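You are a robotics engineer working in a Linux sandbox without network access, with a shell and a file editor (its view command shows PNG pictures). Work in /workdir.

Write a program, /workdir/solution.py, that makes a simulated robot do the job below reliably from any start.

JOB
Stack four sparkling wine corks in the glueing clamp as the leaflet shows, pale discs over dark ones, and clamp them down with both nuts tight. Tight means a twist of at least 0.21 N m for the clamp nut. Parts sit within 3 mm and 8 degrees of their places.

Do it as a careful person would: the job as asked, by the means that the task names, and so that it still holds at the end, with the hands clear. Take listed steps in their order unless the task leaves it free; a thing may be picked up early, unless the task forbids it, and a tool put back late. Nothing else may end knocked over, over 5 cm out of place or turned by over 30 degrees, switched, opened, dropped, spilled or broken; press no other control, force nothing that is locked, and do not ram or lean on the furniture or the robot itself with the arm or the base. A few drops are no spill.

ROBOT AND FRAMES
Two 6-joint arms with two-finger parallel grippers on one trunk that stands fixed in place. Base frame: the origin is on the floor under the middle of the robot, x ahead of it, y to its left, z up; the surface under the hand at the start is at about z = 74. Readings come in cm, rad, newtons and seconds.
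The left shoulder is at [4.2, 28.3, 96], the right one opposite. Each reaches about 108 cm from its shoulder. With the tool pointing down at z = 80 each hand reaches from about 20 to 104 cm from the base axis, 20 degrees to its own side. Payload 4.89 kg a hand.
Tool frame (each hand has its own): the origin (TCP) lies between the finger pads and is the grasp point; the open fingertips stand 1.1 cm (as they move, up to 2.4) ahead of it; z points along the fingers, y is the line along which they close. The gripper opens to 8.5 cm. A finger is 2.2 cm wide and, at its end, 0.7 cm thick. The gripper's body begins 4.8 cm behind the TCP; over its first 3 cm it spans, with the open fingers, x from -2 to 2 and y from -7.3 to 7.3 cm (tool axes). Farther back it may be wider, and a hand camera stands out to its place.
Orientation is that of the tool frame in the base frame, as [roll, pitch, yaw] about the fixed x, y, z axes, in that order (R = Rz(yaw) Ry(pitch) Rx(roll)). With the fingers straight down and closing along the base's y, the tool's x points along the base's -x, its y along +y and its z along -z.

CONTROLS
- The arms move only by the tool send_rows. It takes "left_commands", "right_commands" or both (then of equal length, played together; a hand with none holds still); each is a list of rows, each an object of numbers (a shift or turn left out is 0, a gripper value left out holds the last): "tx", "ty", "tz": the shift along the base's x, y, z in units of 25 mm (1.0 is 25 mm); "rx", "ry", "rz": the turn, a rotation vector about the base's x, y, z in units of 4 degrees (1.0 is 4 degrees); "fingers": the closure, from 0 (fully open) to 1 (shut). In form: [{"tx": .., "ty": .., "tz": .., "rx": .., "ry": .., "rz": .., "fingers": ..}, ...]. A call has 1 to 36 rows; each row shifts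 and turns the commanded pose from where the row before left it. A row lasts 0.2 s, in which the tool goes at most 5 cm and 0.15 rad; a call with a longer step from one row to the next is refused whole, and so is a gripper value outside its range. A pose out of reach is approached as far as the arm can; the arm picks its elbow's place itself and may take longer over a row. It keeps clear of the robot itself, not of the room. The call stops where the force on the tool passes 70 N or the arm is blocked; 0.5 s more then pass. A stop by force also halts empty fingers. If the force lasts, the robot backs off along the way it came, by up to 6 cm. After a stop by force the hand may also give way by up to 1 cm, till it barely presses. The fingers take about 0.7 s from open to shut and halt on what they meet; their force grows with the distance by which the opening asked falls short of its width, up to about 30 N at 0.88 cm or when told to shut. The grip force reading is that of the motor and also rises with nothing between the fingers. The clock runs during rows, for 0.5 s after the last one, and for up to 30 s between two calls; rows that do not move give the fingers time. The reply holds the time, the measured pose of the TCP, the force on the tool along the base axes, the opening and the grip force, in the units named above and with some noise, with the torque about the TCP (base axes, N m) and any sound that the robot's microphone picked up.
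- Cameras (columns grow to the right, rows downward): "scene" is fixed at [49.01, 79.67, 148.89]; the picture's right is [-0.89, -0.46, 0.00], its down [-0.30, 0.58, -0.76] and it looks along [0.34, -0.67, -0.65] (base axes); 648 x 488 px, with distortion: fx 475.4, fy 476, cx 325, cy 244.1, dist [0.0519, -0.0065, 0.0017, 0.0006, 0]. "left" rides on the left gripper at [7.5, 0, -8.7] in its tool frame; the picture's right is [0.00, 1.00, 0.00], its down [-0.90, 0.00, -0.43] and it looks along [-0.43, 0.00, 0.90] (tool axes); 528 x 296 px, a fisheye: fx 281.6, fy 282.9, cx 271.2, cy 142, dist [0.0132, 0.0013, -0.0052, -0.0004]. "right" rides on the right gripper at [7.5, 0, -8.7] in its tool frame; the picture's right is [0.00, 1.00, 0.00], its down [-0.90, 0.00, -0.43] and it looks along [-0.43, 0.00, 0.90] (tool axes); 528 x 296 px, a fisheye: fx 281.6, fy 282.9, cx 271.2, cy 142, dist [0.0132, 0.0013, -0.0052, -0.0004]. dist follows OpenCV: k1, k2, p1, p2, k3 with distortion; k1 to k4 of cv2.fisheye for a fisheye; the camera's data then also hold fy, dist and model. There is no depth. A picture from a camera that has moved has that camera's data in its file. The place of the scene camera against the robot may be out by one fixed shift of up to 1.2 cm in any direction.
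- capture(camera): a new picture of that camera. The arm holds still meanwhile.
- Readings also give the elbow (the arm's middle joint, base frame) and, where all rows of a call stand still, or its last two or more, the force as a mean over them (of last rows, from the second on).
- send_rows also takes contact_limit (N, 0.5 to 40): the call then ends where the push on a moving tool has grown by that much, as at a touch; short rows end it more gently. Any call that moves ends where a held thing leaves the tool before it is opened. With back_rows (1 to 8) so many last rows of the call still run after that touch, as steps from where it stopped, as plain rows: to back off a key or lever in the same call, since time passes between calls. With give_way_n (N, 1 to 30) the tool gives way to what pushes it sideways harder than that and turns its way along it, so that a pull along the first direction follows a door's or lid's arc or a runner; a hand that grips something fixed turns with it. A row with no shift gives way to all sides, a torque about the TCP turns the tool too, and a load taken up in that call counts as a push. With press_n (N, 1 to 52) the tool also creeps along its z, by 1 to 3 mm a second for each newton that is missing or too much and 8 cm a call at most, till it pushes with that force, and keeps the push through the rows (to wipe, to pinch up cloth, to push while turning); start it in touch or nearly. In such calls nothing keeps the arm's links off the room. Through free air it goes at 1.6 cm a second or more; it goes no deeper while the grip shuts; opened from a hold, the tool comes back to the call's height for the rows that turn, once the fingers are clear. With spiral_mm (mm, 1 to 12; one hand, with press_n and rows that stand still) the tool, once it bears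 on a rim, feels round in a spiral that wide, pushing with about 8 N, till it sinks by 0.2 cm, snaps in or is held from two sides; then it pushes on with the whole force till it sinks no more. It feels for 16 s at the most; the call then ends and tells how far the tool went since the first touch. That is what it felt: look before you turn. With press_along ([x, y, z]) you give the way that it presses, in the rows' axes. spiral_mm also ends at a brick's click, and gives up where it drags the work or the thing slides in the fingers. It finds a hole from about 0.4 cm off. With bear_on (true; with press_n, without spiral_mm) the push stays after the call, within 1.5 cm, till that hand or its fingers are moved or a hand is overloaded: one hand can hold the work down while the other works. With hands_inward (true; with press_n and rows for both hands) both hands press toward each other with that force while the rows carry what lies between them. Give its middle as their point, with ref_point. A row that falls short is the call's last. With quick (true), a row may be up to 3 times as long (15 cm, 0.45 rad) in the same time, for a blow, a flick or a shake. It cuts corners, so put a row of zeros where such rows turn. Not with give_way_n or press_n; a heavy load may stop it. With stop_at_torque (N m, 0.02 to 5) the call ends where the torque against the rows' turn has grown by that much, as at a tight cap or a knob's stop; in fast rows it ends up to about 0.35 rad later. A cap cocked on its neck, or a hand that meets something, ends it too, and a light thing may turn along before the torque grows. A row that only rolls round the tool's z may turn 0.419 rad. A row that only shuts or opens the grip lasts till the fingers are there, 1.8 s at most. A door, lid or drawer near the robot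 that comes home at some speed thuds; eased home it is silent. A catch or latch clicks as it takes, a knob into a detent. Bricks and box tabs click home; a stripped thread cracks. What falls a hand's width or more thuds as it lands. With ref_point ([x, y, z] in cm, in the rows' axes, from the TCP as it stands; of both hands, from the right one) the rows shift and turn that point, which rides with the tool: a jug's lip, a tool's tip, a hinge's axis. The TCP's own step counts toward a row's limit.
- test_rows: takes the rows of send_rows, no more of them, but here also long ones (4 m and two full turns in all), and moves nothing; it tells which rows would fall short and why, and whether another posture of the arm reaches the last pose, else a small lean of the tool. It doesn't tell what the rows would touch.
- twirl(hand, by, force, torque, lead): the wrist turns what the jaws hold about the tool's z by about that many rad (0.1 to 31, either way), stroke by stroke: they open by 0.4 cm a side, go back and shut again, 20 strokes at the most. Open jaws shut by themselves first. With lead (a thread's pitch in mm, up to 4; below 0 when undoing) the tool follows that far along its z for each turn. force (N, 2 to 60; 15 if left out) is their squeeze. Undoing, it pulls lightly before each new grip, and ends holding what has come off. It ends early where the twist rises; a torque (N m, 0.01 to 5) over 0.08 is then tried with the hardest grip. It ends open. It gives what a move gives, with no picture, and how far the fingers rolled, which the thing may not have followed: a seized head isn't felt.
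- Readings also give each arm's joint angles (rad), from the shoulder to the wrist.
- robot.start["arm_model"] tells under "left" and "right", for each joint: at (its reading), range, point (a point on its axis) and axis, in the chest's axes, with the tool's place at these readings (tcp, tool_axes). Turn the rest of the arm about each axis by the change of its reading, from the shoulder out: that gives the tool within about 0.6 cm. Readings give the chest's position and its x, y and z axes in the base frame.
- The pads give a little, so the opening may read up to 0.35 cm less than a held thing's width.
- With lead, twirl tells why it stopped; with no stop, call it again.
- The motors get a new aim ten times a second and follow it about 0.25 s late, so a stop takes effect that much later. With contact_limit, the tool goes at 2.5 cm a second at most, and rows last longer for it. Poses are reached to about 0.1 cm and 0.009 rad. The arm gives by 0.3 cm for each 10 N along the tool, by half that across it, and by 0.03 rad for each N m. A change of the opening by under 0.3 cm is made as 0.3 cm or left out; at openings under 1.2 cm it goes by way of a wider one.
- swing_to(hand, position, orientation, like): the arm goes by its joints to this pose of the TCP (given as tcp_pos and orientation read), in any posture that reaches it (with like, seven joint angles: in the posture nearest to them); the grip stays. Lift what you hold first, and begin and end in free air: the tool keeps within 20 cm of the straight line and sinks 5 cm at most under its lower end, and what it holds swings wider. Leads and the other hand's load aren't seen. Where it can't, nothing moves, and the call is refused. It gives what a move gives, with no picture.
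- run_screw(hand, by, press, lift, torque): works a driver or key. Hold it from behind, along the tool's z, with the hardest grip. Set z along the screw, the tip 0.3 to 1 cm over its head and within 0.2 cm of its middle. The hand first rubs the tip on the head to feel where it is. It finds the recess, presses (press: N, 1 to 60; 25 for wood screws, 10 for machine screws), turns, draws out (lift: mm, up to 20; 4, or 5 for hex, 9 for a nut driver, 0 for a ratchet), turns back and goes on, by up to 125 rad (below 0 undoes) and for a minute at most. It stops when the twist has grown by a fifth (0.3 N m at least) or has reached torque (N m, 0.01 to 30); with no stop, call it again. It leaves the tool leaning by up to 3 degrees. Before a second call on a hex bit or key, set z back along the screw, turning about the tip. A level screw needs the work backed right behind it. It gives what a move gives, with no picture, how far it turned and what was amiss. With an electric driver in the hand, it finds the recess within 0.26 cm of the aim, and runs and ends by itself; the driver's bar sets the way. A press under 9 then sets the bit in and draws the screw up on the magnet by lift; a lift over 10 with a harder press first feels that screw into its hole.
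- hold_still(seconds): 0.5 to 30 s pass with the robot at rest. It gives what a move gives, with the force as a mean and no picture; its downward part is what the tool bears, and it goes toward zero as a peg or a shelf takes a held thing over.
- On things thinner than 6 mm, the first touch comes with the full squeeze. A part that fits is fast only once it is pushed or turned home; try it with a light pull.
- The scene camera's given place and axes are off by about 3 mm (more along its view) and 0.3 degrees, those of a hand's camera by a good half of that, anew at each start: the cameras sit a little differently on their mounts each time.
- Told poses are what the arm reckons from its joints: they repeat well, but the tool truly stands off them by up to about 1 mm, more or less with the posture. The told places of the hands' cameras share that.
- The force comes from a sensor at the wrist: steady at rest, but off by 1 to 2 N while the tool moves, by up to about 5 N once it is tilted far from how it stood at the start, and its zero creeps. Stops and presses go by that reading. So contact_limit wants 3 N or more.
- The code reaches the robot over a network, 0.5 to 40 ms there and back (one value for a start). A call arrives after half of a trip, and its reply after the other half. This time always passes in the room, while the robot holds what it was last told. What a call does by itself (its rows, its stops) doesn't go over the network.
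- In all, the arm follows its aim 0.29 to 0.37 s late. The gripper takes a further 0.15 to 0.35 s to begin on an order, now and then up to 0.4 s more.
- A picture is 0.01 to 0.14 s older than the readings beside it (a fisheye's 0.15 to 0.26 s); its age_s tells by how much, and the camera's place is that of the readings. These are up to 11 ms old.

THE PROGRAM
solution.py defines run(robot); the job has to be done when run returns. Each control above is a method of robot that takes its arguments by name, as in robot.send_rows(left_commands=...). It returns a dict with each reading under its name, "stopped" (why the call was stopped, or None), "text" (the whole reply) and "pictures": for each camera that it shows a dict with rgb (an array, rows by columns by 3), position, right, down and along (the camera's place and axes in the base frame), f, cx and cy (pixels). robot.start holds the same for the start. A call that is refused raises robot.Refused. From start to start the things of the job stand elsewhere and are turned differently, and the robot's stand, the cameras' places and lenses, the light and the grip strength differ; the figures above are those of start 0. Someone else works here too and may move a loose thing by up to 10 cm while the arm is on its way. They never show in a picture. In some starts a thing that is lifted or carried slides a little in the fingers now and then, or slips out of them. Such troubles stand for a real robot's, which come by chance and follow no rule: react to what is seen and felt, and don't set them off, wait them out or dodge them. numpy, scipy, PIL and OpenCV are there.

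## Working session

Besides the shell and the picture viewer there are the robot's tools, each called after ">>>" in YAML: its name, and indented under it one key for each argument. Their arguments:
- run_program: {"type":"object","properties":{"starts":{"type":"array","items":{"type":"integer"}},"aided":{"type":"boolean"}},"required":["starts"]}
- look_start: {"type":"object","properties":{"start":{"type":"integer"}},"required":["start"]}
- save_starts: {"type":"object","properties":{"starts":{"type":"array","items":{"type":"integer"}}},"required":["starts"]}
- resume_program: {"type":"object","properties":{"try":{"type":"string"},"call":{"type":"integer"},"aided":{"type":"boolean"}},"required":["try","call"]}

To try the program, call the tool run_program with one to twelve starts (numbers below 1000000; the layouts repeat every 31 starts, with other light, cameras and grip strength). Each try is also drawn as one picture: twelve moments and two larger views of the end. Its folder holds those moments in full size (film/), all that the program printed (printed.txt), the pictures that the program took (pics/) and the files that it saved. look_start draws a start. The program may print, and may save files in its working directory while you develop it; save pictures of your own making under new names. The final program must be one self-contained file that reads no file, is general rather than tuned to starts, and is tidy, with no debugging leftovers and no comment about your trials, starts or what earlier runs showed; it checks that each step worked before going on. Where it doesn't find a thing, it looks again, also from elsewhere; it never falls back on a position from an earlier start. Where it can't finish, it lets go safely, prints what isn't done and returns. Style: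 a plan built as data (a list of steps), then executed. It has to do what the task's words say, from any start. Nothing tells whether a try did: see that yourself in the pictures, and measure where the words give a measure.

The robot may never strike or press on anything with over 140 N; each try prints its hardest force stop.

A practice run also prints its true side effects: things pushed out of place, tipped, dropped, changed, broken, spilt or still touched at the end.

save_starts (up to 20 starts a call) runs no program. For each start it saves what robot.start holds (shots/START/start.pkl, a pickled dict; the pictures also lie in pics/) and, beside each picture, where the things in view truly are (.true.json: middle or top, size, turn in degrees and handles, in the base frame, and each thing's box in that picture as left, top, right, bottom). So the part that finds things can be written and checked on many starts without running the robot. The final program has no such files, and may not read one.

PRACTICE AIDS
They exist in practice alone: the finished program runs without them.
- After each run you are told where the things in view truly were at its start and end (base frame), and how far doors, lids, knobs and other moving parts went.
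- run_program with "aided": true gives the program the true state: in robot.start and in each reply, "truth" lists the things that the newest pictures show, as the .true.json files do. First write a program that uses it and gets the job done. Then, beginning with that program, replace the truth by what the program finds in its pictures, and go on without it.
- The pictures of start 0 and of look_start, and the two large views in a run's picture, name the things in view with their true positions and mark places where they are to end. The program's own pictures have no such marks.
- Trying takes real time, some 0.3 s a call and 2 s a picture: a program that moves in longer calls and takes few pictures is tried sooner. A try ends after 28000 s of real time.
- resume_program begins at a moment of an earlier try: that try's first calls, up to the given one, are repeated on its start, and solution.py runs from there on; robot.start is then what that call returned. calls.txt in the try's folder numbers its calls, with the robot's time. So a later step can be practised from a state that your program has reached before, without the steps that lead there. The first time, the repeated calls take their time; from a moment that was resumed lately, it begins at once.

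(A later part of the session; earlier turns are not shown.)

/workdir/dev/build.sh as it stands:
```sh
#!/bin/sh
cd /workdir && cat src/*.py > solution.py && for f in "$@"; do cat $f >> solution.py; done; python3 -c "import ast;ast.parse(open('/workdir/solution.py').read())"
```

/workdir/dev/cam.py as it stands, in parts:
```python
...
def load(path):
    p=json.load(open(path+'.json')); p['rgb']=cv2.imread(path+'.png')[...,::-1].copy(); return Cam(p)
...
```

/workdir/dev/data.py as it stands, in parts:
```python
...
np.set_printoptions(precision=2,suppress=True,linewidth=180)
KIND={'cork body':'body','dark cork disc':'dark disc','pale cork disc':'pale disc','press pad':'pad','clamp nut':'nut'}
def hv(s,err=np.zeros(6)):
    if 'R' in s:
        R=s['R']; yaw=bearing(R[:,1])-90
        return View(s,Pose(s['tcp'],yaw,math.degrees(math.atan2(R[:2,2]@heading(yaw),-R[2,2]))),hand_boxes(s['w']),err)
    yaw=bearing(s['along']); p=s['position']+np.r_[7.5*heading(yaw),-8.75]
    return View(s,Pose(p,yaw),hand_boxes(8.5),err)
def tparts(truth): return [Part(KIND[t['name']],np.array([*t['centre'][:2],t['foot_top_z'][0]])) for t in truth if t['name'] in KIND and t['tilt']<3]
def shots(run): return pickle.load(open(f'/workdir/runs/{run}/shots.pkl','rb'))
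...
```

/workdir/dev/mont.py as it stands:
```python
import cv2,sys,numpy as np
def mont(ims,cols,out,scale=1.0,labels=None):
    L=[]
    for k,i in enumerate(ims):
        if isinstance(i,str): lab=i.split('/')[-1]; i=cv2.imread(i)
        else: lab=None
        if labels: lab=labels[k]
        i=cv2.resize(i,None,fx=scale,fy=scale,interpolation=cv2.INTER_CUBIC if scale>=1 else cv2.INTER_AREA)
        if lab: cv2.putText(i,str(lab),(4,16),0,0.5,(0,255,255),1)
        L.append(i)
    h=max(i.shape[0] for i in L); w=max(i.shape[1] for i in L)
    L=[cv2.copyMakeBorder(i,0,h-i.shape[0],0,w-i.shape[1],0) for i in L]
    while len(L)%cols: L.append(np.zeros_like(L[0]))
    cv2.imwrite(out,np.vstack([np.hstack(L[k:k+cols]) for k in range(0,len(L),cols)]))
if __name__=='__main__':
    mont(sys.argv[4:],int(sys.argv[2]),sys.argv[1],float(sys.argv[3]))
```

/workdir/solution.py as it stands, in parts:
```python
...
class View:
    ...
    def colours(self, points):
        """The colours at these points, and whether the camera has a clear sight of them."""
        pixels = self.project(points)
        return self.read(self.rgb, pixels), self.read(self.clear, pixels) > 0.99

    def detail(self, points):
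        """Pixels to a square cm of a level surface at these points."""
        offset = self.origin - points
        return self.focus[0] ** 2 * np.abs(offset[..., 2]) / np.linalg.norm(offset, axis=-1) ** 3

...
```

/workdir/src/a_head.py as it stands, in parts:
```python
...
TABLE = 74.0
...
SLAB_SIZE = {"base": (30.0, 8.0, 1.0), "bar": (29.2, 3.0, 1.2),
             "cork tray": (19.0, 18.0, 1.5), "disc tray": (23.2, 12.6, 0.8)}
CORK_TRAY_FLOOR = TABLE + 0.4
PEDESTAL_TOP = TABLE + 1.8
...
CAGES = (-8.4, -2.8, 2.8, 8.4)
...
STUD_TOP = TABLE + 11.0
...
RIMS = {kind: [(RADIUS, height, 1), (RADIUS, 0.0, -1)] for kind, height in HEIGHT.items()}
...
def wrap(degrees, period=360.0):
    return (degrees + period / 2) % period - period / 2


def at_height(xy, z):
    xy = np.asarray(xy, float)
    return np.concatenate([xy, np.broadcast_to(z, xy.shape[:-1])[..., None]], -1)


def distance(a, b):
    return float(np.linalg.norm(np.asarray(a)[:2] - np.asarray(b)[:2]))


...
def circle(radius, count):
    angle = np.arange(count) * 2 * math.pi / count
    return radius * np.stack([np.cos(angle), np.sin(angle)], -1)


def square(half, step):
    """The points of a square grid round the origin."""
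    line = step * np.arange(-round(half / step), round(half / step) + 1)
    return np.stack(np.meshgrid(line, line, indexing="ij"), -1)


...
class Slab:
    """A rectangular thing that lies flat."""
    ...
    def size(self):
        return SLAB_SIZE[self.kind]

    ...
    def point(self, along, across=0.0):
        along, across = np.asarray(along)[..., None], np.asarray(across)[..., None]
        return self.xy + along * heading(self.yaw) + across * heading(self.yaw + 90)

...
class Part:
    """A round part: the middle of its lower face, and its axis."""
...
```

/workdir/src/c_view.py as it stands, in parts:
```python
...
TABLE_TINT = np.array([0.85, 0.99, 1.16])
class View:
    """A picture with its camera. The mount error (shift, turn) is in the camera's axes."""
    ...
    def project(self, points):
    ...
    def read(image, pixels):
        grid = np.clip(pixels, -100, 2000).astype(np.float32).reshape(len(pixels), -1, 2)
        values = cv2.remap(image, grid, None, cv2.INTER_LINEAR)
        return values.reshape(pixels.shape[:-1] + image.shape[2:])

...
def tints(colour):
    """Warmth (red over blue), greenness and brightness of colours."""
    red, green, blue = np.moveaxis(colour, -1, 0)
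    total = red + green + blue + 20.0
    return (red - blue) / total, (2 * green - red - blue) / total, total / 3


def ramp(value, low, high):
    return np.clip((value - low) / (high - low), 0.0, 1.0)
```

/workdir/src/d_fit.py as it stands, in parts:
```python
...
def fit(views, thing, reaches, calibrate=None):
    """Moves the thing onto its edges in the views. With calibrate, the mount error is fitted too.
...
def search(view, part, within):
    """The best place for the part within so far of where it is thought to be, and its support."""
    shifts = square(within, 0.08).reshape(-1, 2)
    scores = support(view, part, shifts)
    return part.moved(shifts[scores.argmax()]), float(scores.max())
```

```bash
cd /workdir && cat > tmp/t.py <<'EOF'
import sys; sys.path.insert(0,'dev')
from data import *
S=shots('006_start0')
for s in S: print(s.keys(), s['position'], s['along'])
X,Y=np.meshgrid(np.arange(115,56,-.25),np.arange(72,-56,-.25),indexing='ij')
P=np.stack([X,Y,np.full_like(X,74.6)],-1)
ims=[]
for i in range(12):
    acc=0;W=1e-9
    for s in shots(f'006_start{i}'):
        v=hv(s); c,ok=v.colours(P); w=ok*v.detail(P)**2
        acc=acc+c*w[...,None]; W=W+w
    ims.append(np.clip(acc/W[...,None],0,255).astype('u1')[...,::-1])
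mont(ims,3,'tmp/a.png',1.0,labels=[str(i) for i in range(12)])
EOF
python3 tmp/t.py; sed -n '/def run/,$p' runs/006_start0/solution.py; cat runs/006_start0/calls.txt | head -30
```

```text
dict_keys(['position', 'right', 'down', 'along', 'f', 'cx', 'cy', 'fy', 'dist', 'model', 'age_s', 'rgb', 'name', 'cam', 'r_stopped', 'r_taken', 'truth']) [ 58.62 -23.93 110.89] [ 0.43 -0.   -0.9 ]
dict_keys(['position', 'right', 'down', 'along', 'f', 'cx', 'cy', 'fy', 'dist', 'model', 'age_s', 'rgb', 'name', 'cam', 'r_stopped', 'r_taken', 'truth']) [ 76.54 -24.03 110.83] [ 0.43 -0.   -0.9 ]
dict_keys(['position', 'right', 'down', 'along', 'f', 'cx', 'cy', 'fy', 'dist', 'model', 'age_s', 'rgb', 'name', 'cam', 'r_stopped', 'r_taken', 'truth']) [ 58.52  44.98 110.74] [ 0.43 -0.   -0.9 ]
dict_keys(['position', 'right', 'down', 'along', 'f', 'cx', 'cy', 'fy', 'dist', 'model', 'age_s', 'rgb', 'name', 'cam', 'r_stopped', 'r_taken', 'truth']) [ 76.55  44.8  110.75] [ 0.43  0.   -0.9 ]
dict_keys(['position', 'right', 'down', 'along', 'f', 'cx', 'cy', 'fy', 'dist', 'model', 'age_s', 'rgb', 'name', 'cam', 'r_stopped', 'r_taken', 'truth']) [ 74.58  11.95 110.76] [ 0.43  0.   -0.9 ]
dict_keys(['position', 'right', 'down', 'along', 'f', 'cx', 'cy', 'fy', 'dist', 'model', 'age_s', 'rgb', 'name', 'cam', 'r_stopped', 'r_taken', 'truth']) [ 58.51  11.98 110.72] [ 0.43 -0.   -0.9 ]
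def run(robot):
    m=M(robot)
    z=max(m.pose('right')[0][2],102)
    m.go('right',[62,-24,z],ori(0))
    for h,pts in (('right',[(66,-24),(84,-24),(58,-26)]),('left',[(66,45),(84,45),(82,12),(66,12)])):
        for k,(x,y) in enumerate(pts):
            m.go(h,[x,y,102],ori(0),step=4.8)
            if (x,y)!=(58,-26): m.shot(h,'survey')
1 1.0 s send_rows
2 2.1 s send_rows
3 2.1 s capture
4 3.5 s send_rows
5 3.5 s capture
6 5.7 s send_rows
7 7.6 s send_rows
8 7.6 s capture
9 9.0 s send_rows
10 9.0 s capture
11 11.1 s send_rows
12 11.1 s capture
13 13.4 s send_rows
14 13.4 s capture
```

View /workdir/tmp/a.png

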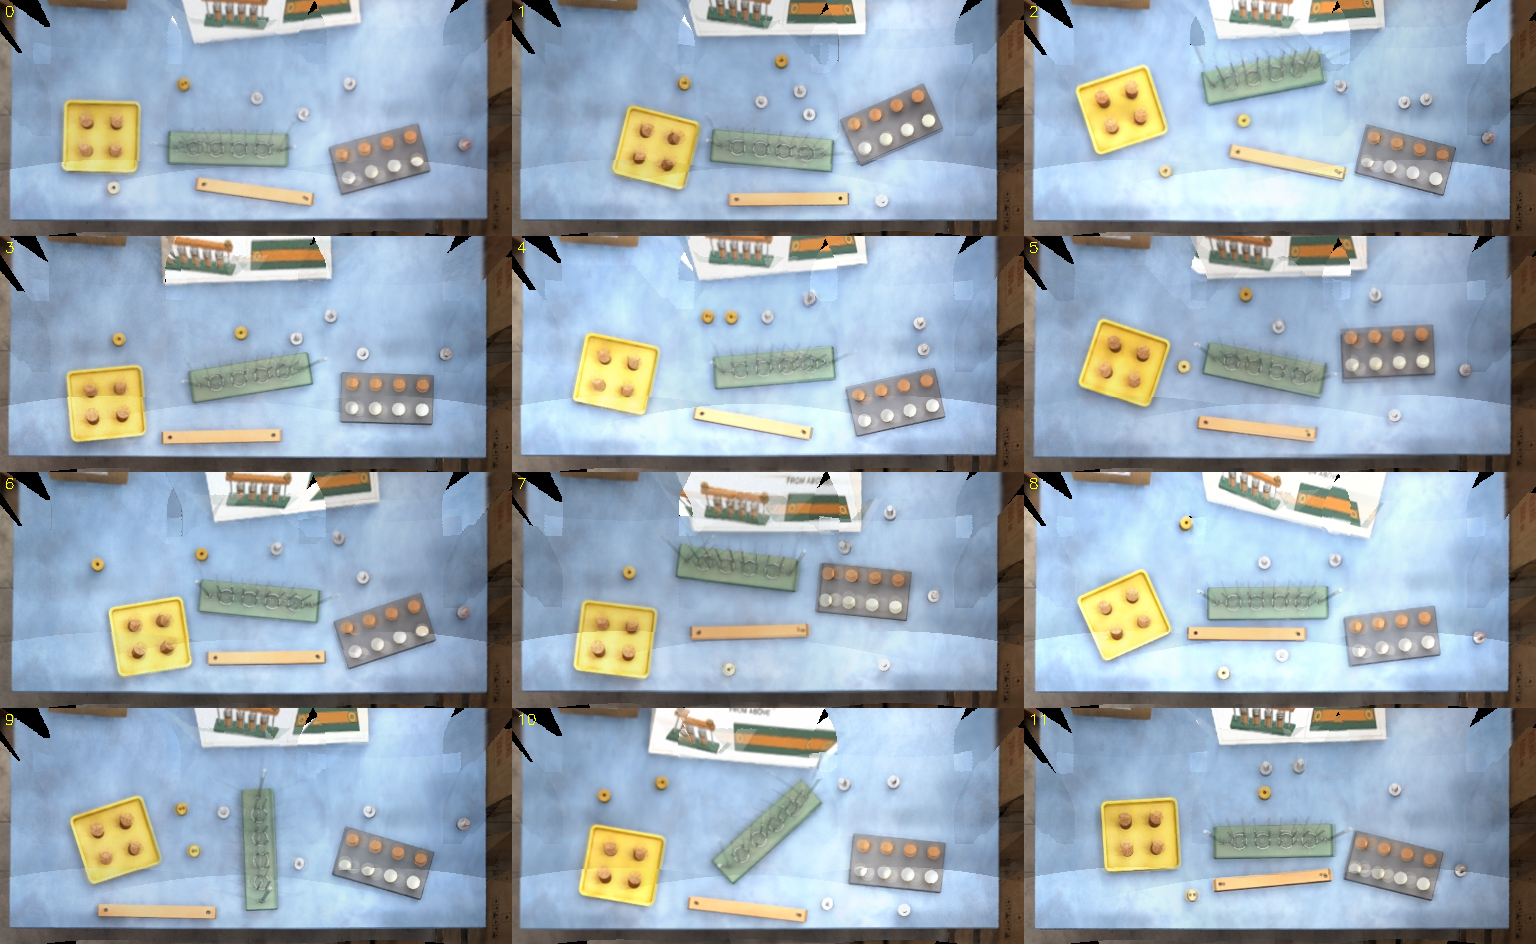

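```bash
cd /workdir && cat > tmp/t.py <<'EOF'
import sys; sys.path.insert(0,'dev')
from data import *
X,Y=np.meshgrid(np.arange(112,56,-.3),np.arange(66,-54,-.3),indexing='ij')
P=np.stack([X,Y,np.full_like(X,74.6)],-1)
ims=[]
for i in range(12,31):
    st=pickle.load(open(f'shots/{i}/start.pkl','rb'))
    v=View(st['pictures']['scene']); c,ok=v.colours(P)
    im=np.ascontiguousarray(np.clip(c,0,255).astype('u1')[...,::-1])
    for sy in(42,-42): cv2.circle(im,(int((66-sy)/.3),int((112-6)/.3)),int(89.5/.3),(0,0,255),1)
    ims.append(im)
mont(ims,4,'tmp/a.png',1.0,labels=[str(i) for i in range(12,31)])
print(st.keys()); print(json.dumps(st['arm_model']['right'])[:1500])
EOF
python3 tmp/t.py
```

```text
dict_keys(['stopped', 'text', 'clock', 'left_tcp_pos', 'left_orientation', 'left_contact_force', 'left_torque', 'left_grip_width', 'left_gripper_force', 'left_joint angles', 'left_elbow', 'right_tcp_pos', 'right_orientation', 'right_contact_force', 'right_torque', 'right_grip_width', 'right_gripper_force', 'right_joint angles', 'right_elbow', 'chest position', 'chest axes', 'pictures', 'arm_model'])
{"at": [-0.10716, -0.11868, 0.0, 1.92649, 1.80676, 1.57097, -0.10629], "range": [[-2.96706, 2.96706], [-1.65806, 1.95477], [0.0, 0.0], [0.03491, 2.86234], [-1.15192, 4.76475], [-2.96706, 2.96706], [-3.05433, 3.05433]], "point": [[6.0, -42.0, 0.0], [7.48, -28.28, 0.0], [7.48, -28.28, 0.0], [1.07, -40.77, 42.2], [38.95, -44.84, 33.0], [40.31, -32.21, 33.0], [50.25, -33.28, 22.99]], "axis": [[0.0, 0.0, 1.0], [0.1069, 0.9943, 0.0], [0.0, 0.0, 0.0], [0.1069, 0.9943, 0.0], [-0.1069, -0.9943, 0.0], [-0.9943, 0.1069, 0.0009], [-0.001, 0.0, -1.0]], "slides": [false, false, false, false, false, false, false], "tcp": [50.23, -33.28, 8.78], "tool_axes": [[-1.0, 0.0008, 0.001], [0.0008, 1.0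, 0.0], [-0.001, 0.0, -1.0]]}
```

View /workdir/tmp/a.png

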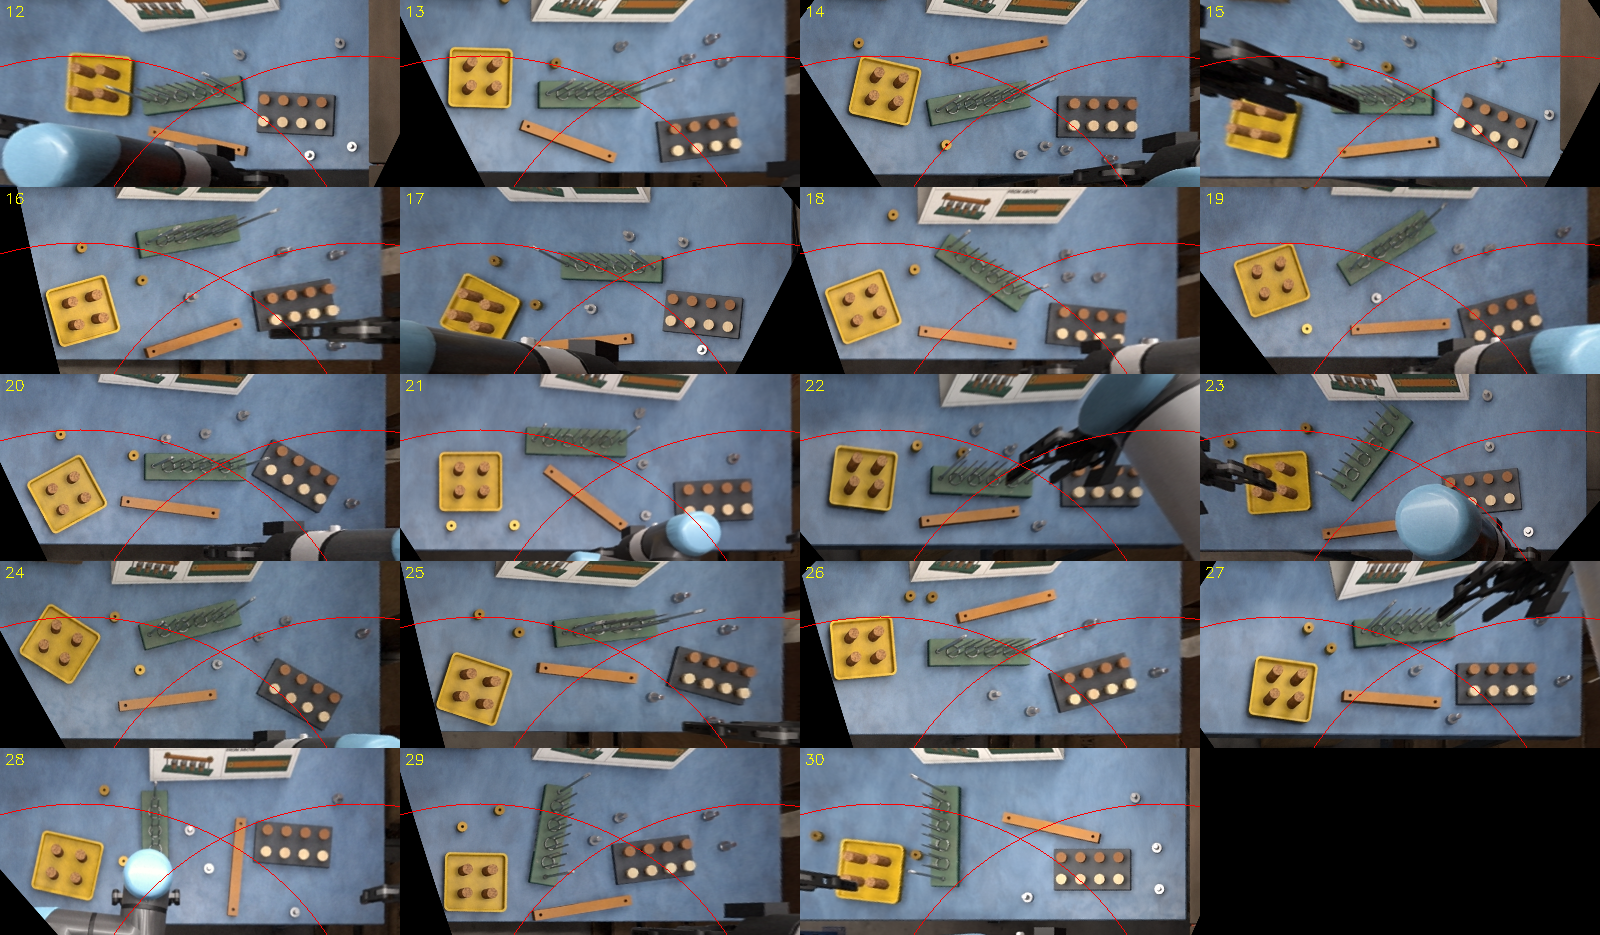

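```bash
cd /workdir
cat > tmp/t.py <<'EOF'
import sys; sys.path.insert(0,'dev')
from data import *
X,Y=np.meshgrid(np.arange(115,56,-.25),np.arange(72,-56,-.25),indexing='ij')
P=np.stack([X,Y,np.full_like(X,74.8)],-1)
ims=[]
for i in (2,4,7):
    acc=0;W=1e-9
    for s in shots(f'006_start{i}'):
        v=hv(s); c,ok=v.colours(P); 
        raw=np.asarray(s['rgb'],np.float32).max(-1); sat=v.read(cv2.blur(raw,(5,5)),v.project(P))
        w=ok*v.detail(P)**2*(1.05-ramp(sat,235,254))
        px=v.rgb[::4,::4].reshape(-1,3); tb=px[(px[:,2]>1.15*px[:,0])&(px[:,2]>90)]
        c=c*170/np.median(tb.mean(1))
        acc=acc+c*w[...,None]; W=W+w
    c=acc/W[...,None]; w,g,l=tints(c)
    f=lambda a,lo,hi: cv2.applyColorMap((255*ramp(a,lo,hi)).astype('u1'),cv2.COLORMAP_TURBO)
    ims+=[f(w,-.2,.3),f(g,-.1,.3),f(l,60,260)]
mont(ims,3,'tmp/a.png',1.0)
EOF
python3 tmp/t.py
```

```text
(no output)
```

View /workdir/tmp/a.png

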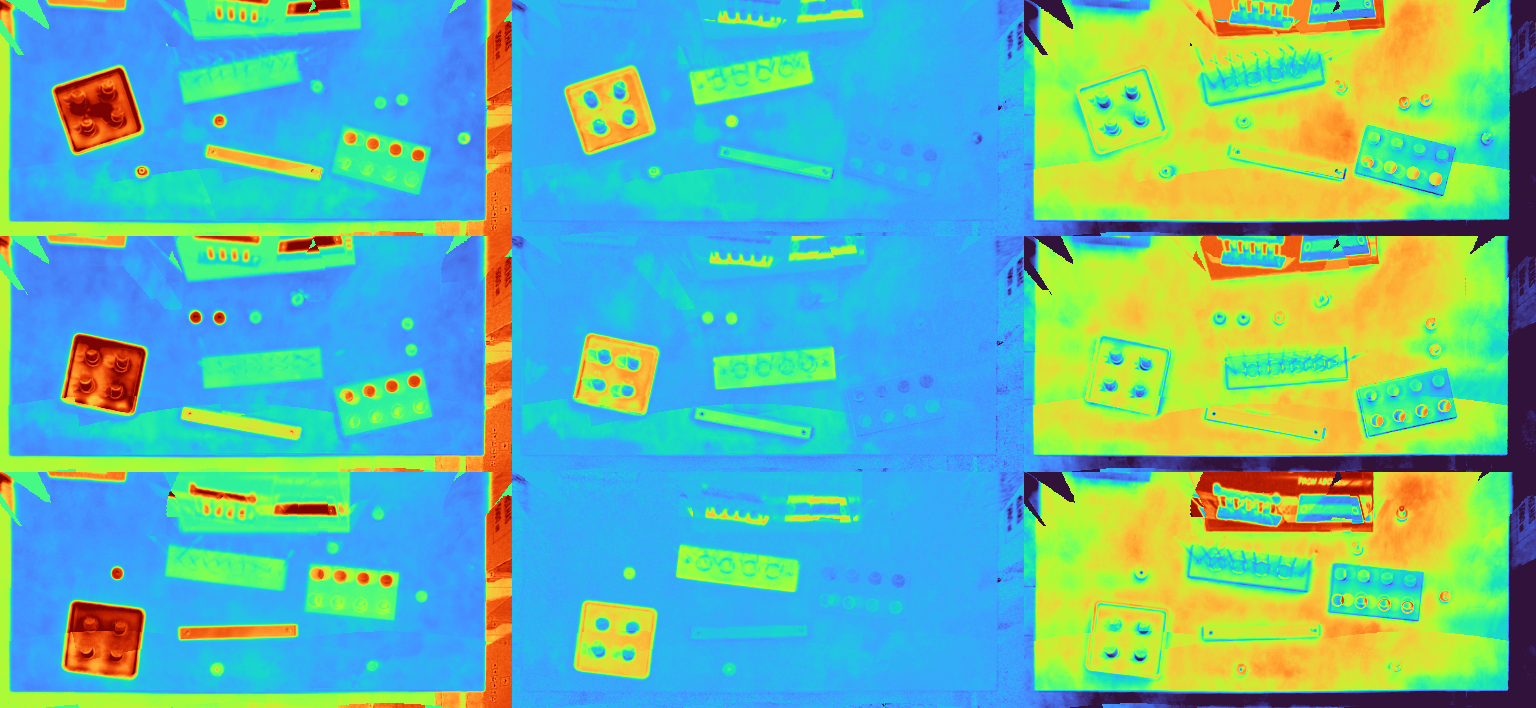

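```bash
cd /workdir && cat > src/e_survey.py <<'EOF'

# ---------------------------------------------------------------- the table from above

CELL = 0.25
CORNER = np.array([52.0, -62.0])
GRID = CORNER + CELL * np.stack(np.meshgrid(np.arange(249), np.arange(545), indexing="ij"), -1)
FAR_ROWS = slice(-12, None)
TALL = TABLE + 60.0
COUNT = {"body": 4, "dark disc": 4, "pale disc": 4, "pad": 4, "nut": 2}

# The bounds of warmth and of greenness of each kind's upper face.
TINT_BOUNDS = {"body": ((0.06, 0.36), (-0.08, 0.09)), "dark disc": ((0.11, 0.36), (-0.1, 0.03)),
               "pale disc": ((-0.03, 0.19), (-0.02, 0.06)), "pad": ((-0.08, 0.12), (-0.05, 0.04)),
               "nut": ((0.08, 0.7), (0.05, 0.3))}


def cells(xy):
    """The indices of the grid's cells nearest to these points."""
    index = np.rint((np.asarray(xy)[..., :2] - CORNER) / CELL).astype(int)
    return np.clip(index[..., 0], 0, GRID.shape[0] - 1), np.clip(index[..., 1], 0, GRID.shape[1] - 1)


def round_kernel(radius):
    return (np.linalg.norm(square(radius, CELL), axis=-1) <= radius + 1e-6).astype(np.uint8)


def chart(views, heights):
    """The colours of the grid's cells at these heights, from the views that show them best."""
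    points = at_height(GRID, heights)
    total, weight = 0.0, 0.0
    for view in views:
        colour, clear = view.colours(points)
        share = clear * view.detail(points) ** 2 * (1.05 - ramp(colour.max(-1), 235.0, 254.0))
        total, weight = total + colour * share[..., None], weight + share
    return ((total + 150.0 * TABLE_TINT) / (weight + 1.0)[..., None]).astype(np.float32)


def match_slab(kind, likeness, bare):
    """The slab that covers the most of its colour and has the most bare table round it."""
    patch = square(17.0, 2 * CELL)
    best = (-1.0, None)
    for yaw in range(0, 180, 4):
        outside = Slab(kind, np.zeros(2), yaw).outside(patch)
        score = sum(cv2.filter2D(np.float32(image[::2, ::2]), -1, np.float32(mask / mask.sum()),
                                 borderType=cv2.BORDER_CONSTANT)
                    for image, mask in ((likeness, outside < 0), (bare, np.abs(outside - 1.0) < 0.7))) - 1.0
        place = np.unravel_index(score.argmax(), score.shape)
        best = max(best, (score[place], Slab(kind, GRID[::2, ::2][place], yaw)), key=lambda pair: pair[0])
    return best[1] if best[0] > 0.35 else None


def face_tints(view, part):
    """Warmth, greenness and brightness of the part's upper face."""
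    face = part.p + at_height(np.concatenate([circle(1.0, 16), circle(1.2, 16)]), RIMS[part.kind][0][1])
    return np.median(tints(view.colours(face)[0]), axis=1)


def tint_match(kind, tint):
    """How well a tint suits the kind, from 0 to 1."""
    miss = sum(max(low - value, value - high, 0.0) for value, (low, high) in zip(tint, TINT_BOUNDS[kind]))
    return max(1.0 - miss / 0.08, 0.0)


def best_views(views, point, count):
    """The views that show the surroundings of this point best."""
    clear = [view for view in views if view.colours(point + at_height(circle(1.6, 8), 0.0))[1].mean() > 0.7]
    return sorted(clear, key=lambda view: -view.detail(point))[:count]


def confirm(views, part):
    """The part where the views show it, and how sure that is, from 0 to 1."""
    near = best_views(views, part.p, 2)
    if not near:
        return part, 0.0
    found, supports = zip(*(search(view, part, 0.72) for view in near))
    weights = [view.detail(part.p) ** 2 for view in near]
    matches = [tint_match(part.kind, face_tints(view, seen)) for view, seen in zip(near, found)]
    agreement = 1.0 - 0.5 * ramp(distance(found[0].xy, found[-1].xy), 0.5, 1.2)
    middle = np.average([seen.p for seen in found], axis=0, weights=weights)
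    return replace(part, p=middle), agreement * np.average(supports, weights=weights) * max(matches)


def blobs(colour):
    """The cells where a patch of a part's size stands out from its surroundings, the clearest first."""
    warmth, green, bright = tints(colour)
    features = np.dstack([warmth, green, 0.25 * np.log(bright)]).astype(np.float32)
    radius = np.linalg.norm(square(2.5, CELL), axis=-1)
    inner, ring = radius < 1.3, (radius > 1.8) & (radius < 2.5)
    contrast = cv2.filter2D(features, -1, np.float32(inner / inner.sum() - ring / ring.sum()))
    strength = np.linalg.norm(contrast, axis=-1)
    peaks = (strength > 0.035) & (strength == cv2.dilate(strength, round_kernel(1.5)))
    return GRID[peaks][np.argsort(-strength[peaks])]


class Bench:
    """What is known of the table and the things on it."""

    def __init__(self):
        self.slabs = {}
        self.parts = []
        self.stacks = [[] for _ in CAGES]
        self.bar_on = False
        self.nuts_on = []
        self.rim = np.array([[60.0, -50.0], [98.0, 66.0]])
        self.fixed = np.where((GRID[..., 0] > 98.0) | (GRID[..., 1] < -50.0), TALL, STUD_TOP)

    @property
    def base(self):
        return self.slabs["base"]

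    def wanted(self, kind):
        """How many parts of this kind are not in the clamp yet."""
        return COUNT[kind] - (len(self.nuts_on) if kind == "nut" else sum(kind in stack for stack in self.stacks))

    def pedestals(self):
        if "disc tray" not in self.slabs:
            return np.zeros((0, 2))
        return self.slabs["disc tray"].point(np.repeat(CAGES, 2), np.tile([-3.2, 3.2], 4))

    def floor(self, kind, xy):
        """The height that a part of this kind stands on at these points."""
        floor = np.full(np.shape(xy)[:-1], TABLE)
        for slab in self.slabs.values():
            if slab.foot == TABLE:
                floor[slab.outside(xy) < -0.5] = CORK_TRAY_FLOOR if slab.kind == "cork tray" else slab.top
        for pedestal in self.pedestals() if "disc" in kind else ():
            floor[np.linalg.norm(xy - pedestal, axis=-1) < 1.3] = PEDESTAL_TOP
        return floor

    def survey(self, views):
        """Finds the table's edges and all things on it in these views."""
        warmth, green, _ = tints(chart(views, TABLE + 0.8))
        blue = warmth < -0.04
        bare = 1.0 - ramp(warmth - np.median(warmth[blue]), 0.05, 0.1)
        self.find_slabs(views, warmth, green - np.median(green[blue]), bare)
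        self.find_fixtures(bare > 0.5)
        self.find_parts(views)

    def find_slabs(self, views, warmth, green, bare):
        likeness = {"base": ramp(green, 0.03, 0.08) * (1.0 - ramp(warmth, 0.14, 0.22)),
                    "cork tray": ramp(warmth, 0.1, 0.2) * ramp(green, 0.06, 0.12),
                    "bar": ramp(warmth, 0.0, 0.08) * (1.0 - ramp(green, 0.1, 0.16)),
                    "disc tray": (1.0 - bare) * (1.0 - ramp(green, 0.02, 0.06))}
        self.slabs = {}
        for kind in likeness:
            slab = None if kind == "bar" and self.bar_on else match_slab(kind, likeness[kind], bare)
            if slab:
                self.slabs[kind] = fit(best_views(views, at_height(slab.xy, TABLE), 3), slab, (6, 3, 2))[0]

    def find_fixtures(self, bare):
        """The table's edges, the rack beyond its right one and the tall things at its back."""
        for slab in self.slabs.values():
            bare = bare | (slab.outside(GRID) < 1.0)
        within = [np.flatnonzero(bare[part].mean(axis) > 0.6)[[0, -1]]
                  for part, axis in ((np.s_[:, 80:-80], 1), (np.s_[60:160], 0))]
        self.rim = CORNER + CELL * np.array(within).T
        on_table = ((GRID > self.rim[0] + 1.0) & (GRID < [np.inf, self.rim[1, 1] - 1.0])).all(-1)
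        bulky = cv2.morphologyEx(np.uint8(~bare & on_table), cv2.MORPH_OPEN, round_kernel(2.5))
        labels = ndimage.label(bulky)[0]
        tall = np.isin(labels, labels[FAR_ROWS]) & (labels > 0)
        tall = np.maximum.accumulate(cv2.dilate(np.uint8(tall), round_kernel(1.0)), axis=0) > 0
        self.fixed = np.where(tall | (GRID[..., 1] < self.rim[0, 1] - 0.5), TALL, TABLE)

    def may_lie(self, xy):
        """Whether a loose part could be at this point."""
        in_cage = "base" in self.slabs and min(distance(xy, cage) for cage in self.base.point(CAGES)) < 2.5
        on_table = self.rim[0, 0] < xy[0] and xy[1] < self.rim[1, 1] and self.fixed[cells(xy)] == TABLE
        return on_table and not in_cage

    def expects(self, part):
        """Whether such a part was there before, or belongs on what it stands on."""
        home = {"body": CORK_TRAY_FLOOR, "dark disc": PEDESTAL_TOP, "pale disc": PEDESTAL_TOP}.get(part.kind, TABLE)
        same = [known.kind == part.kind for known in self.parts if distance(known.xy, part.xy) < 1.0]
        return any(same) if same else part.foot == home

    def find_parts(self, views):
        candidates = []
        for kind in filter(self.wanted, COUNT):
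            floor = self.floor(kind, GRID)
            for xy in filter(self.may_lie, blobs(chart(views, floor + RIMS[kind][0][1]))):
                part, sureness = confirm(views, Part(kind, at_height(xy, floor[cells(xy)])))
                if sureness > 0.38:
                    candidates.append((sureness + 0.25 * self.expects(part), part))
        self.parts = []
        self.debug = candidates
        for _, part in sorted(candidates, key=lambda pair: -pair[0]):
            free = all(distance(part.xy, other.xy) > 2.5 for other in self.parts)
            if free and len(self.loose(part.kind)) < self.wanted(part.kind):
                self.parts.append(part)

    def loose(self, kind):
        return [part for part in self.parts if part.kind == kind]

EOF
sh dev/build.sh; cat > tmp/t.py <<'EOF'
import sys; sys.path.insert(0,'dev')
from data import *
def picture(b,views):
    im=np.ascontiguousarray(np.clip(chart(views,74.8),0,255).astype('u1')[...,::-1])
    im[b.fixed>100]//=2
    px=lambda xy:tuple(int(a) for a in cells(xy))[::-1]
    for s in b.slabs.values():
        c=s.point(np.array([1,1,-1,-1])*s.size[0]/2,np.array([1,-1,-1,1])*s.size[1]/2)
        cv2.polylines(im,[np.array([px(q) for q in c])],True,(0,0,255))
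    col={'body':(0,0,0),'dark disc':(0,0,255),'pale disc':(255,0,0),'pad':(0,160,0),'nut':(255,0,255)}
    for p in b.parts: cv2.circle(im,px(p.xy),9,col[p.kind],1)
    cv2.rectangle(im,px(b.rim[0]),px(b.rim[1]),(0,255,255))
    return np.ascontiguousarray(im[::-1,::-1])
if __name__=='__main__':
  ims=[]
  for i in range(12):
    views=[hv(s) for s in shots(f'006_start{i}')]
    t=time.time(); b=Bench(); b.survey(views)
    T=json.load(open(f'shots/{i}/pics/000_scene.true.json'))['things']
    e=[min([distance(p.xy,q.xy) for q in b.loose(p.kind)] or [99]) for p in tparts(T)]
    tb=[t for t in T if t['name']=='clamp base'][0]
    ch={id(p) for p in b.parts}
    rej=sorted([(round(m,2),p.kind) for m,p in b.debug if all(distance(p.xy,q.xy)>2.5 for q in b.parts)])[::-1][:2]
    rival=min([m-m2 for m,p in b.debug if id(p) in ch for m2,q in b.debug if q.kind!=p.kind and distance(p.xy,q.xy)<2.5]+[9])
    print(i,f'{time.time()-t:.1f}s',len(b.slabs),len(b.parts),'err',round(max(e),2),'base',b.base.xy-tb['centre'][:2],round(wrap(b.base.yaw-tb['yaw'],180),1),'min',round(min(m for m,p in b.debug if id(p) in ch),2),'rival',round(rival,2),rej,b.rim.ravel())
    ims.append(picture(b,views))
  mont(ims,3,'tmp/a.png',1.0)
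EOF
cp tmp/t.py dev/tsurvey.py; python3 dev/tsurvey.py
```

```text
0 12.2s 4 18 err 0.69 base [ 0.12 -0.18] -0.6 min 0.54 rival -0.12 [(np.float64(0.47), 'pale disc'), (np.float64(0.47), 'dark disc')] [ 52.   -49.5  112.25  69.25]
1 12.3s 4 18 err 0.27 base [0.04 0.17] 0.1 min 0.72 rival -0.09 [(np.float64(0.68), 'pad'), (np.float64(0.5), 'pale disc')] [ 52.   -49.   110.75  69.75]
2 12.9s 4 16 err 16.12 base [ 0.12 -0.13] -0.1 min 0.6 rival -0.04 [(np.float64(0.74), 'pale disc'), (np.float64(0.48), 'body')] [ 52.   -49.25 111.75  69.5 ]
3 12.1s 4 18 err 0.84 base [-0.05  0.21] 0.2 min 0.73 rival -0.1 [(np.float64(0.64), 'pad'), (np.float64(0.64), 'pad')] [ 52.   -49.25 112.75  69.5 ]
4 13.1s 4 18 err 6.91 base [0.18 0.1 ] 0.7 min 0.48 rival -0.09 [(np.float64(0.64), 'pad'), (np.float64(0.63), 'pale disc')] [ 52.   -48.75 111.25  69.5 ]
5 13.9s 4 16 err 25.09 base [-0.36 -0.21] -0.1 min 0.76 rival 0.03 [(np.float64(0.47), 'dark disc'), (np.float64(0.45), 'pale disc')] [ 52.   -49.5  109.    69.25]
6 15.2s 4 18 err 11.49 base [-0.08 -0.57] -0.2 min 0.63 rival -0.03 [(np.float64(0.57), 'pad'), (np.float64(0.47), 'pale disc')] [ 52.   -49.5  110.5   68.75]
7 13.1s 4 18 err 6.95 base [ 0.44 -0.33] 0.2 min 0.57 rival 0.0 [(np.float64(0.54), 'dark disc'), (np.float64(0.48), 'body')] [ 52.  -49.  108.5  69.5]
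8 14.4s 4 18 err 0.35 base [-0.02 -0.03] 0.4 min 0.38 rival -0.03 [(np.float64(0.7), 'pale disc'), (np.float64(0.63), 'pad')] [ 52.   -49.   111.25  69.  ]
9 12.0s 4 18 err 0.47 base [ 0.09 -0.  ] -0.8 min 0.72 rival 0.0 [(np.float64(0.5), 'body'), (np.float64(0.47), 'pale disc')] [ 52.   -49.25 110.75  69.5 ]
10 13.0s 4 18 err 0.54 base [0.08 0.06] -0.2 min 0.69 rival 0.0 [(np.float64(0.5), 'pale disc'), (np.float64(0.5), 'dark disc')] [ 52.   -49.5  109.75  69.75]
11 14.1s 4 18 err 0.4 base [-0.06 -0.18] 0.2 min 0.75 rival 0.0 [(np.float64(0.66), 'pad'), (np.float64(0.53), 'pale disc')] [ 52.   -49.   111.25  69.25]
```

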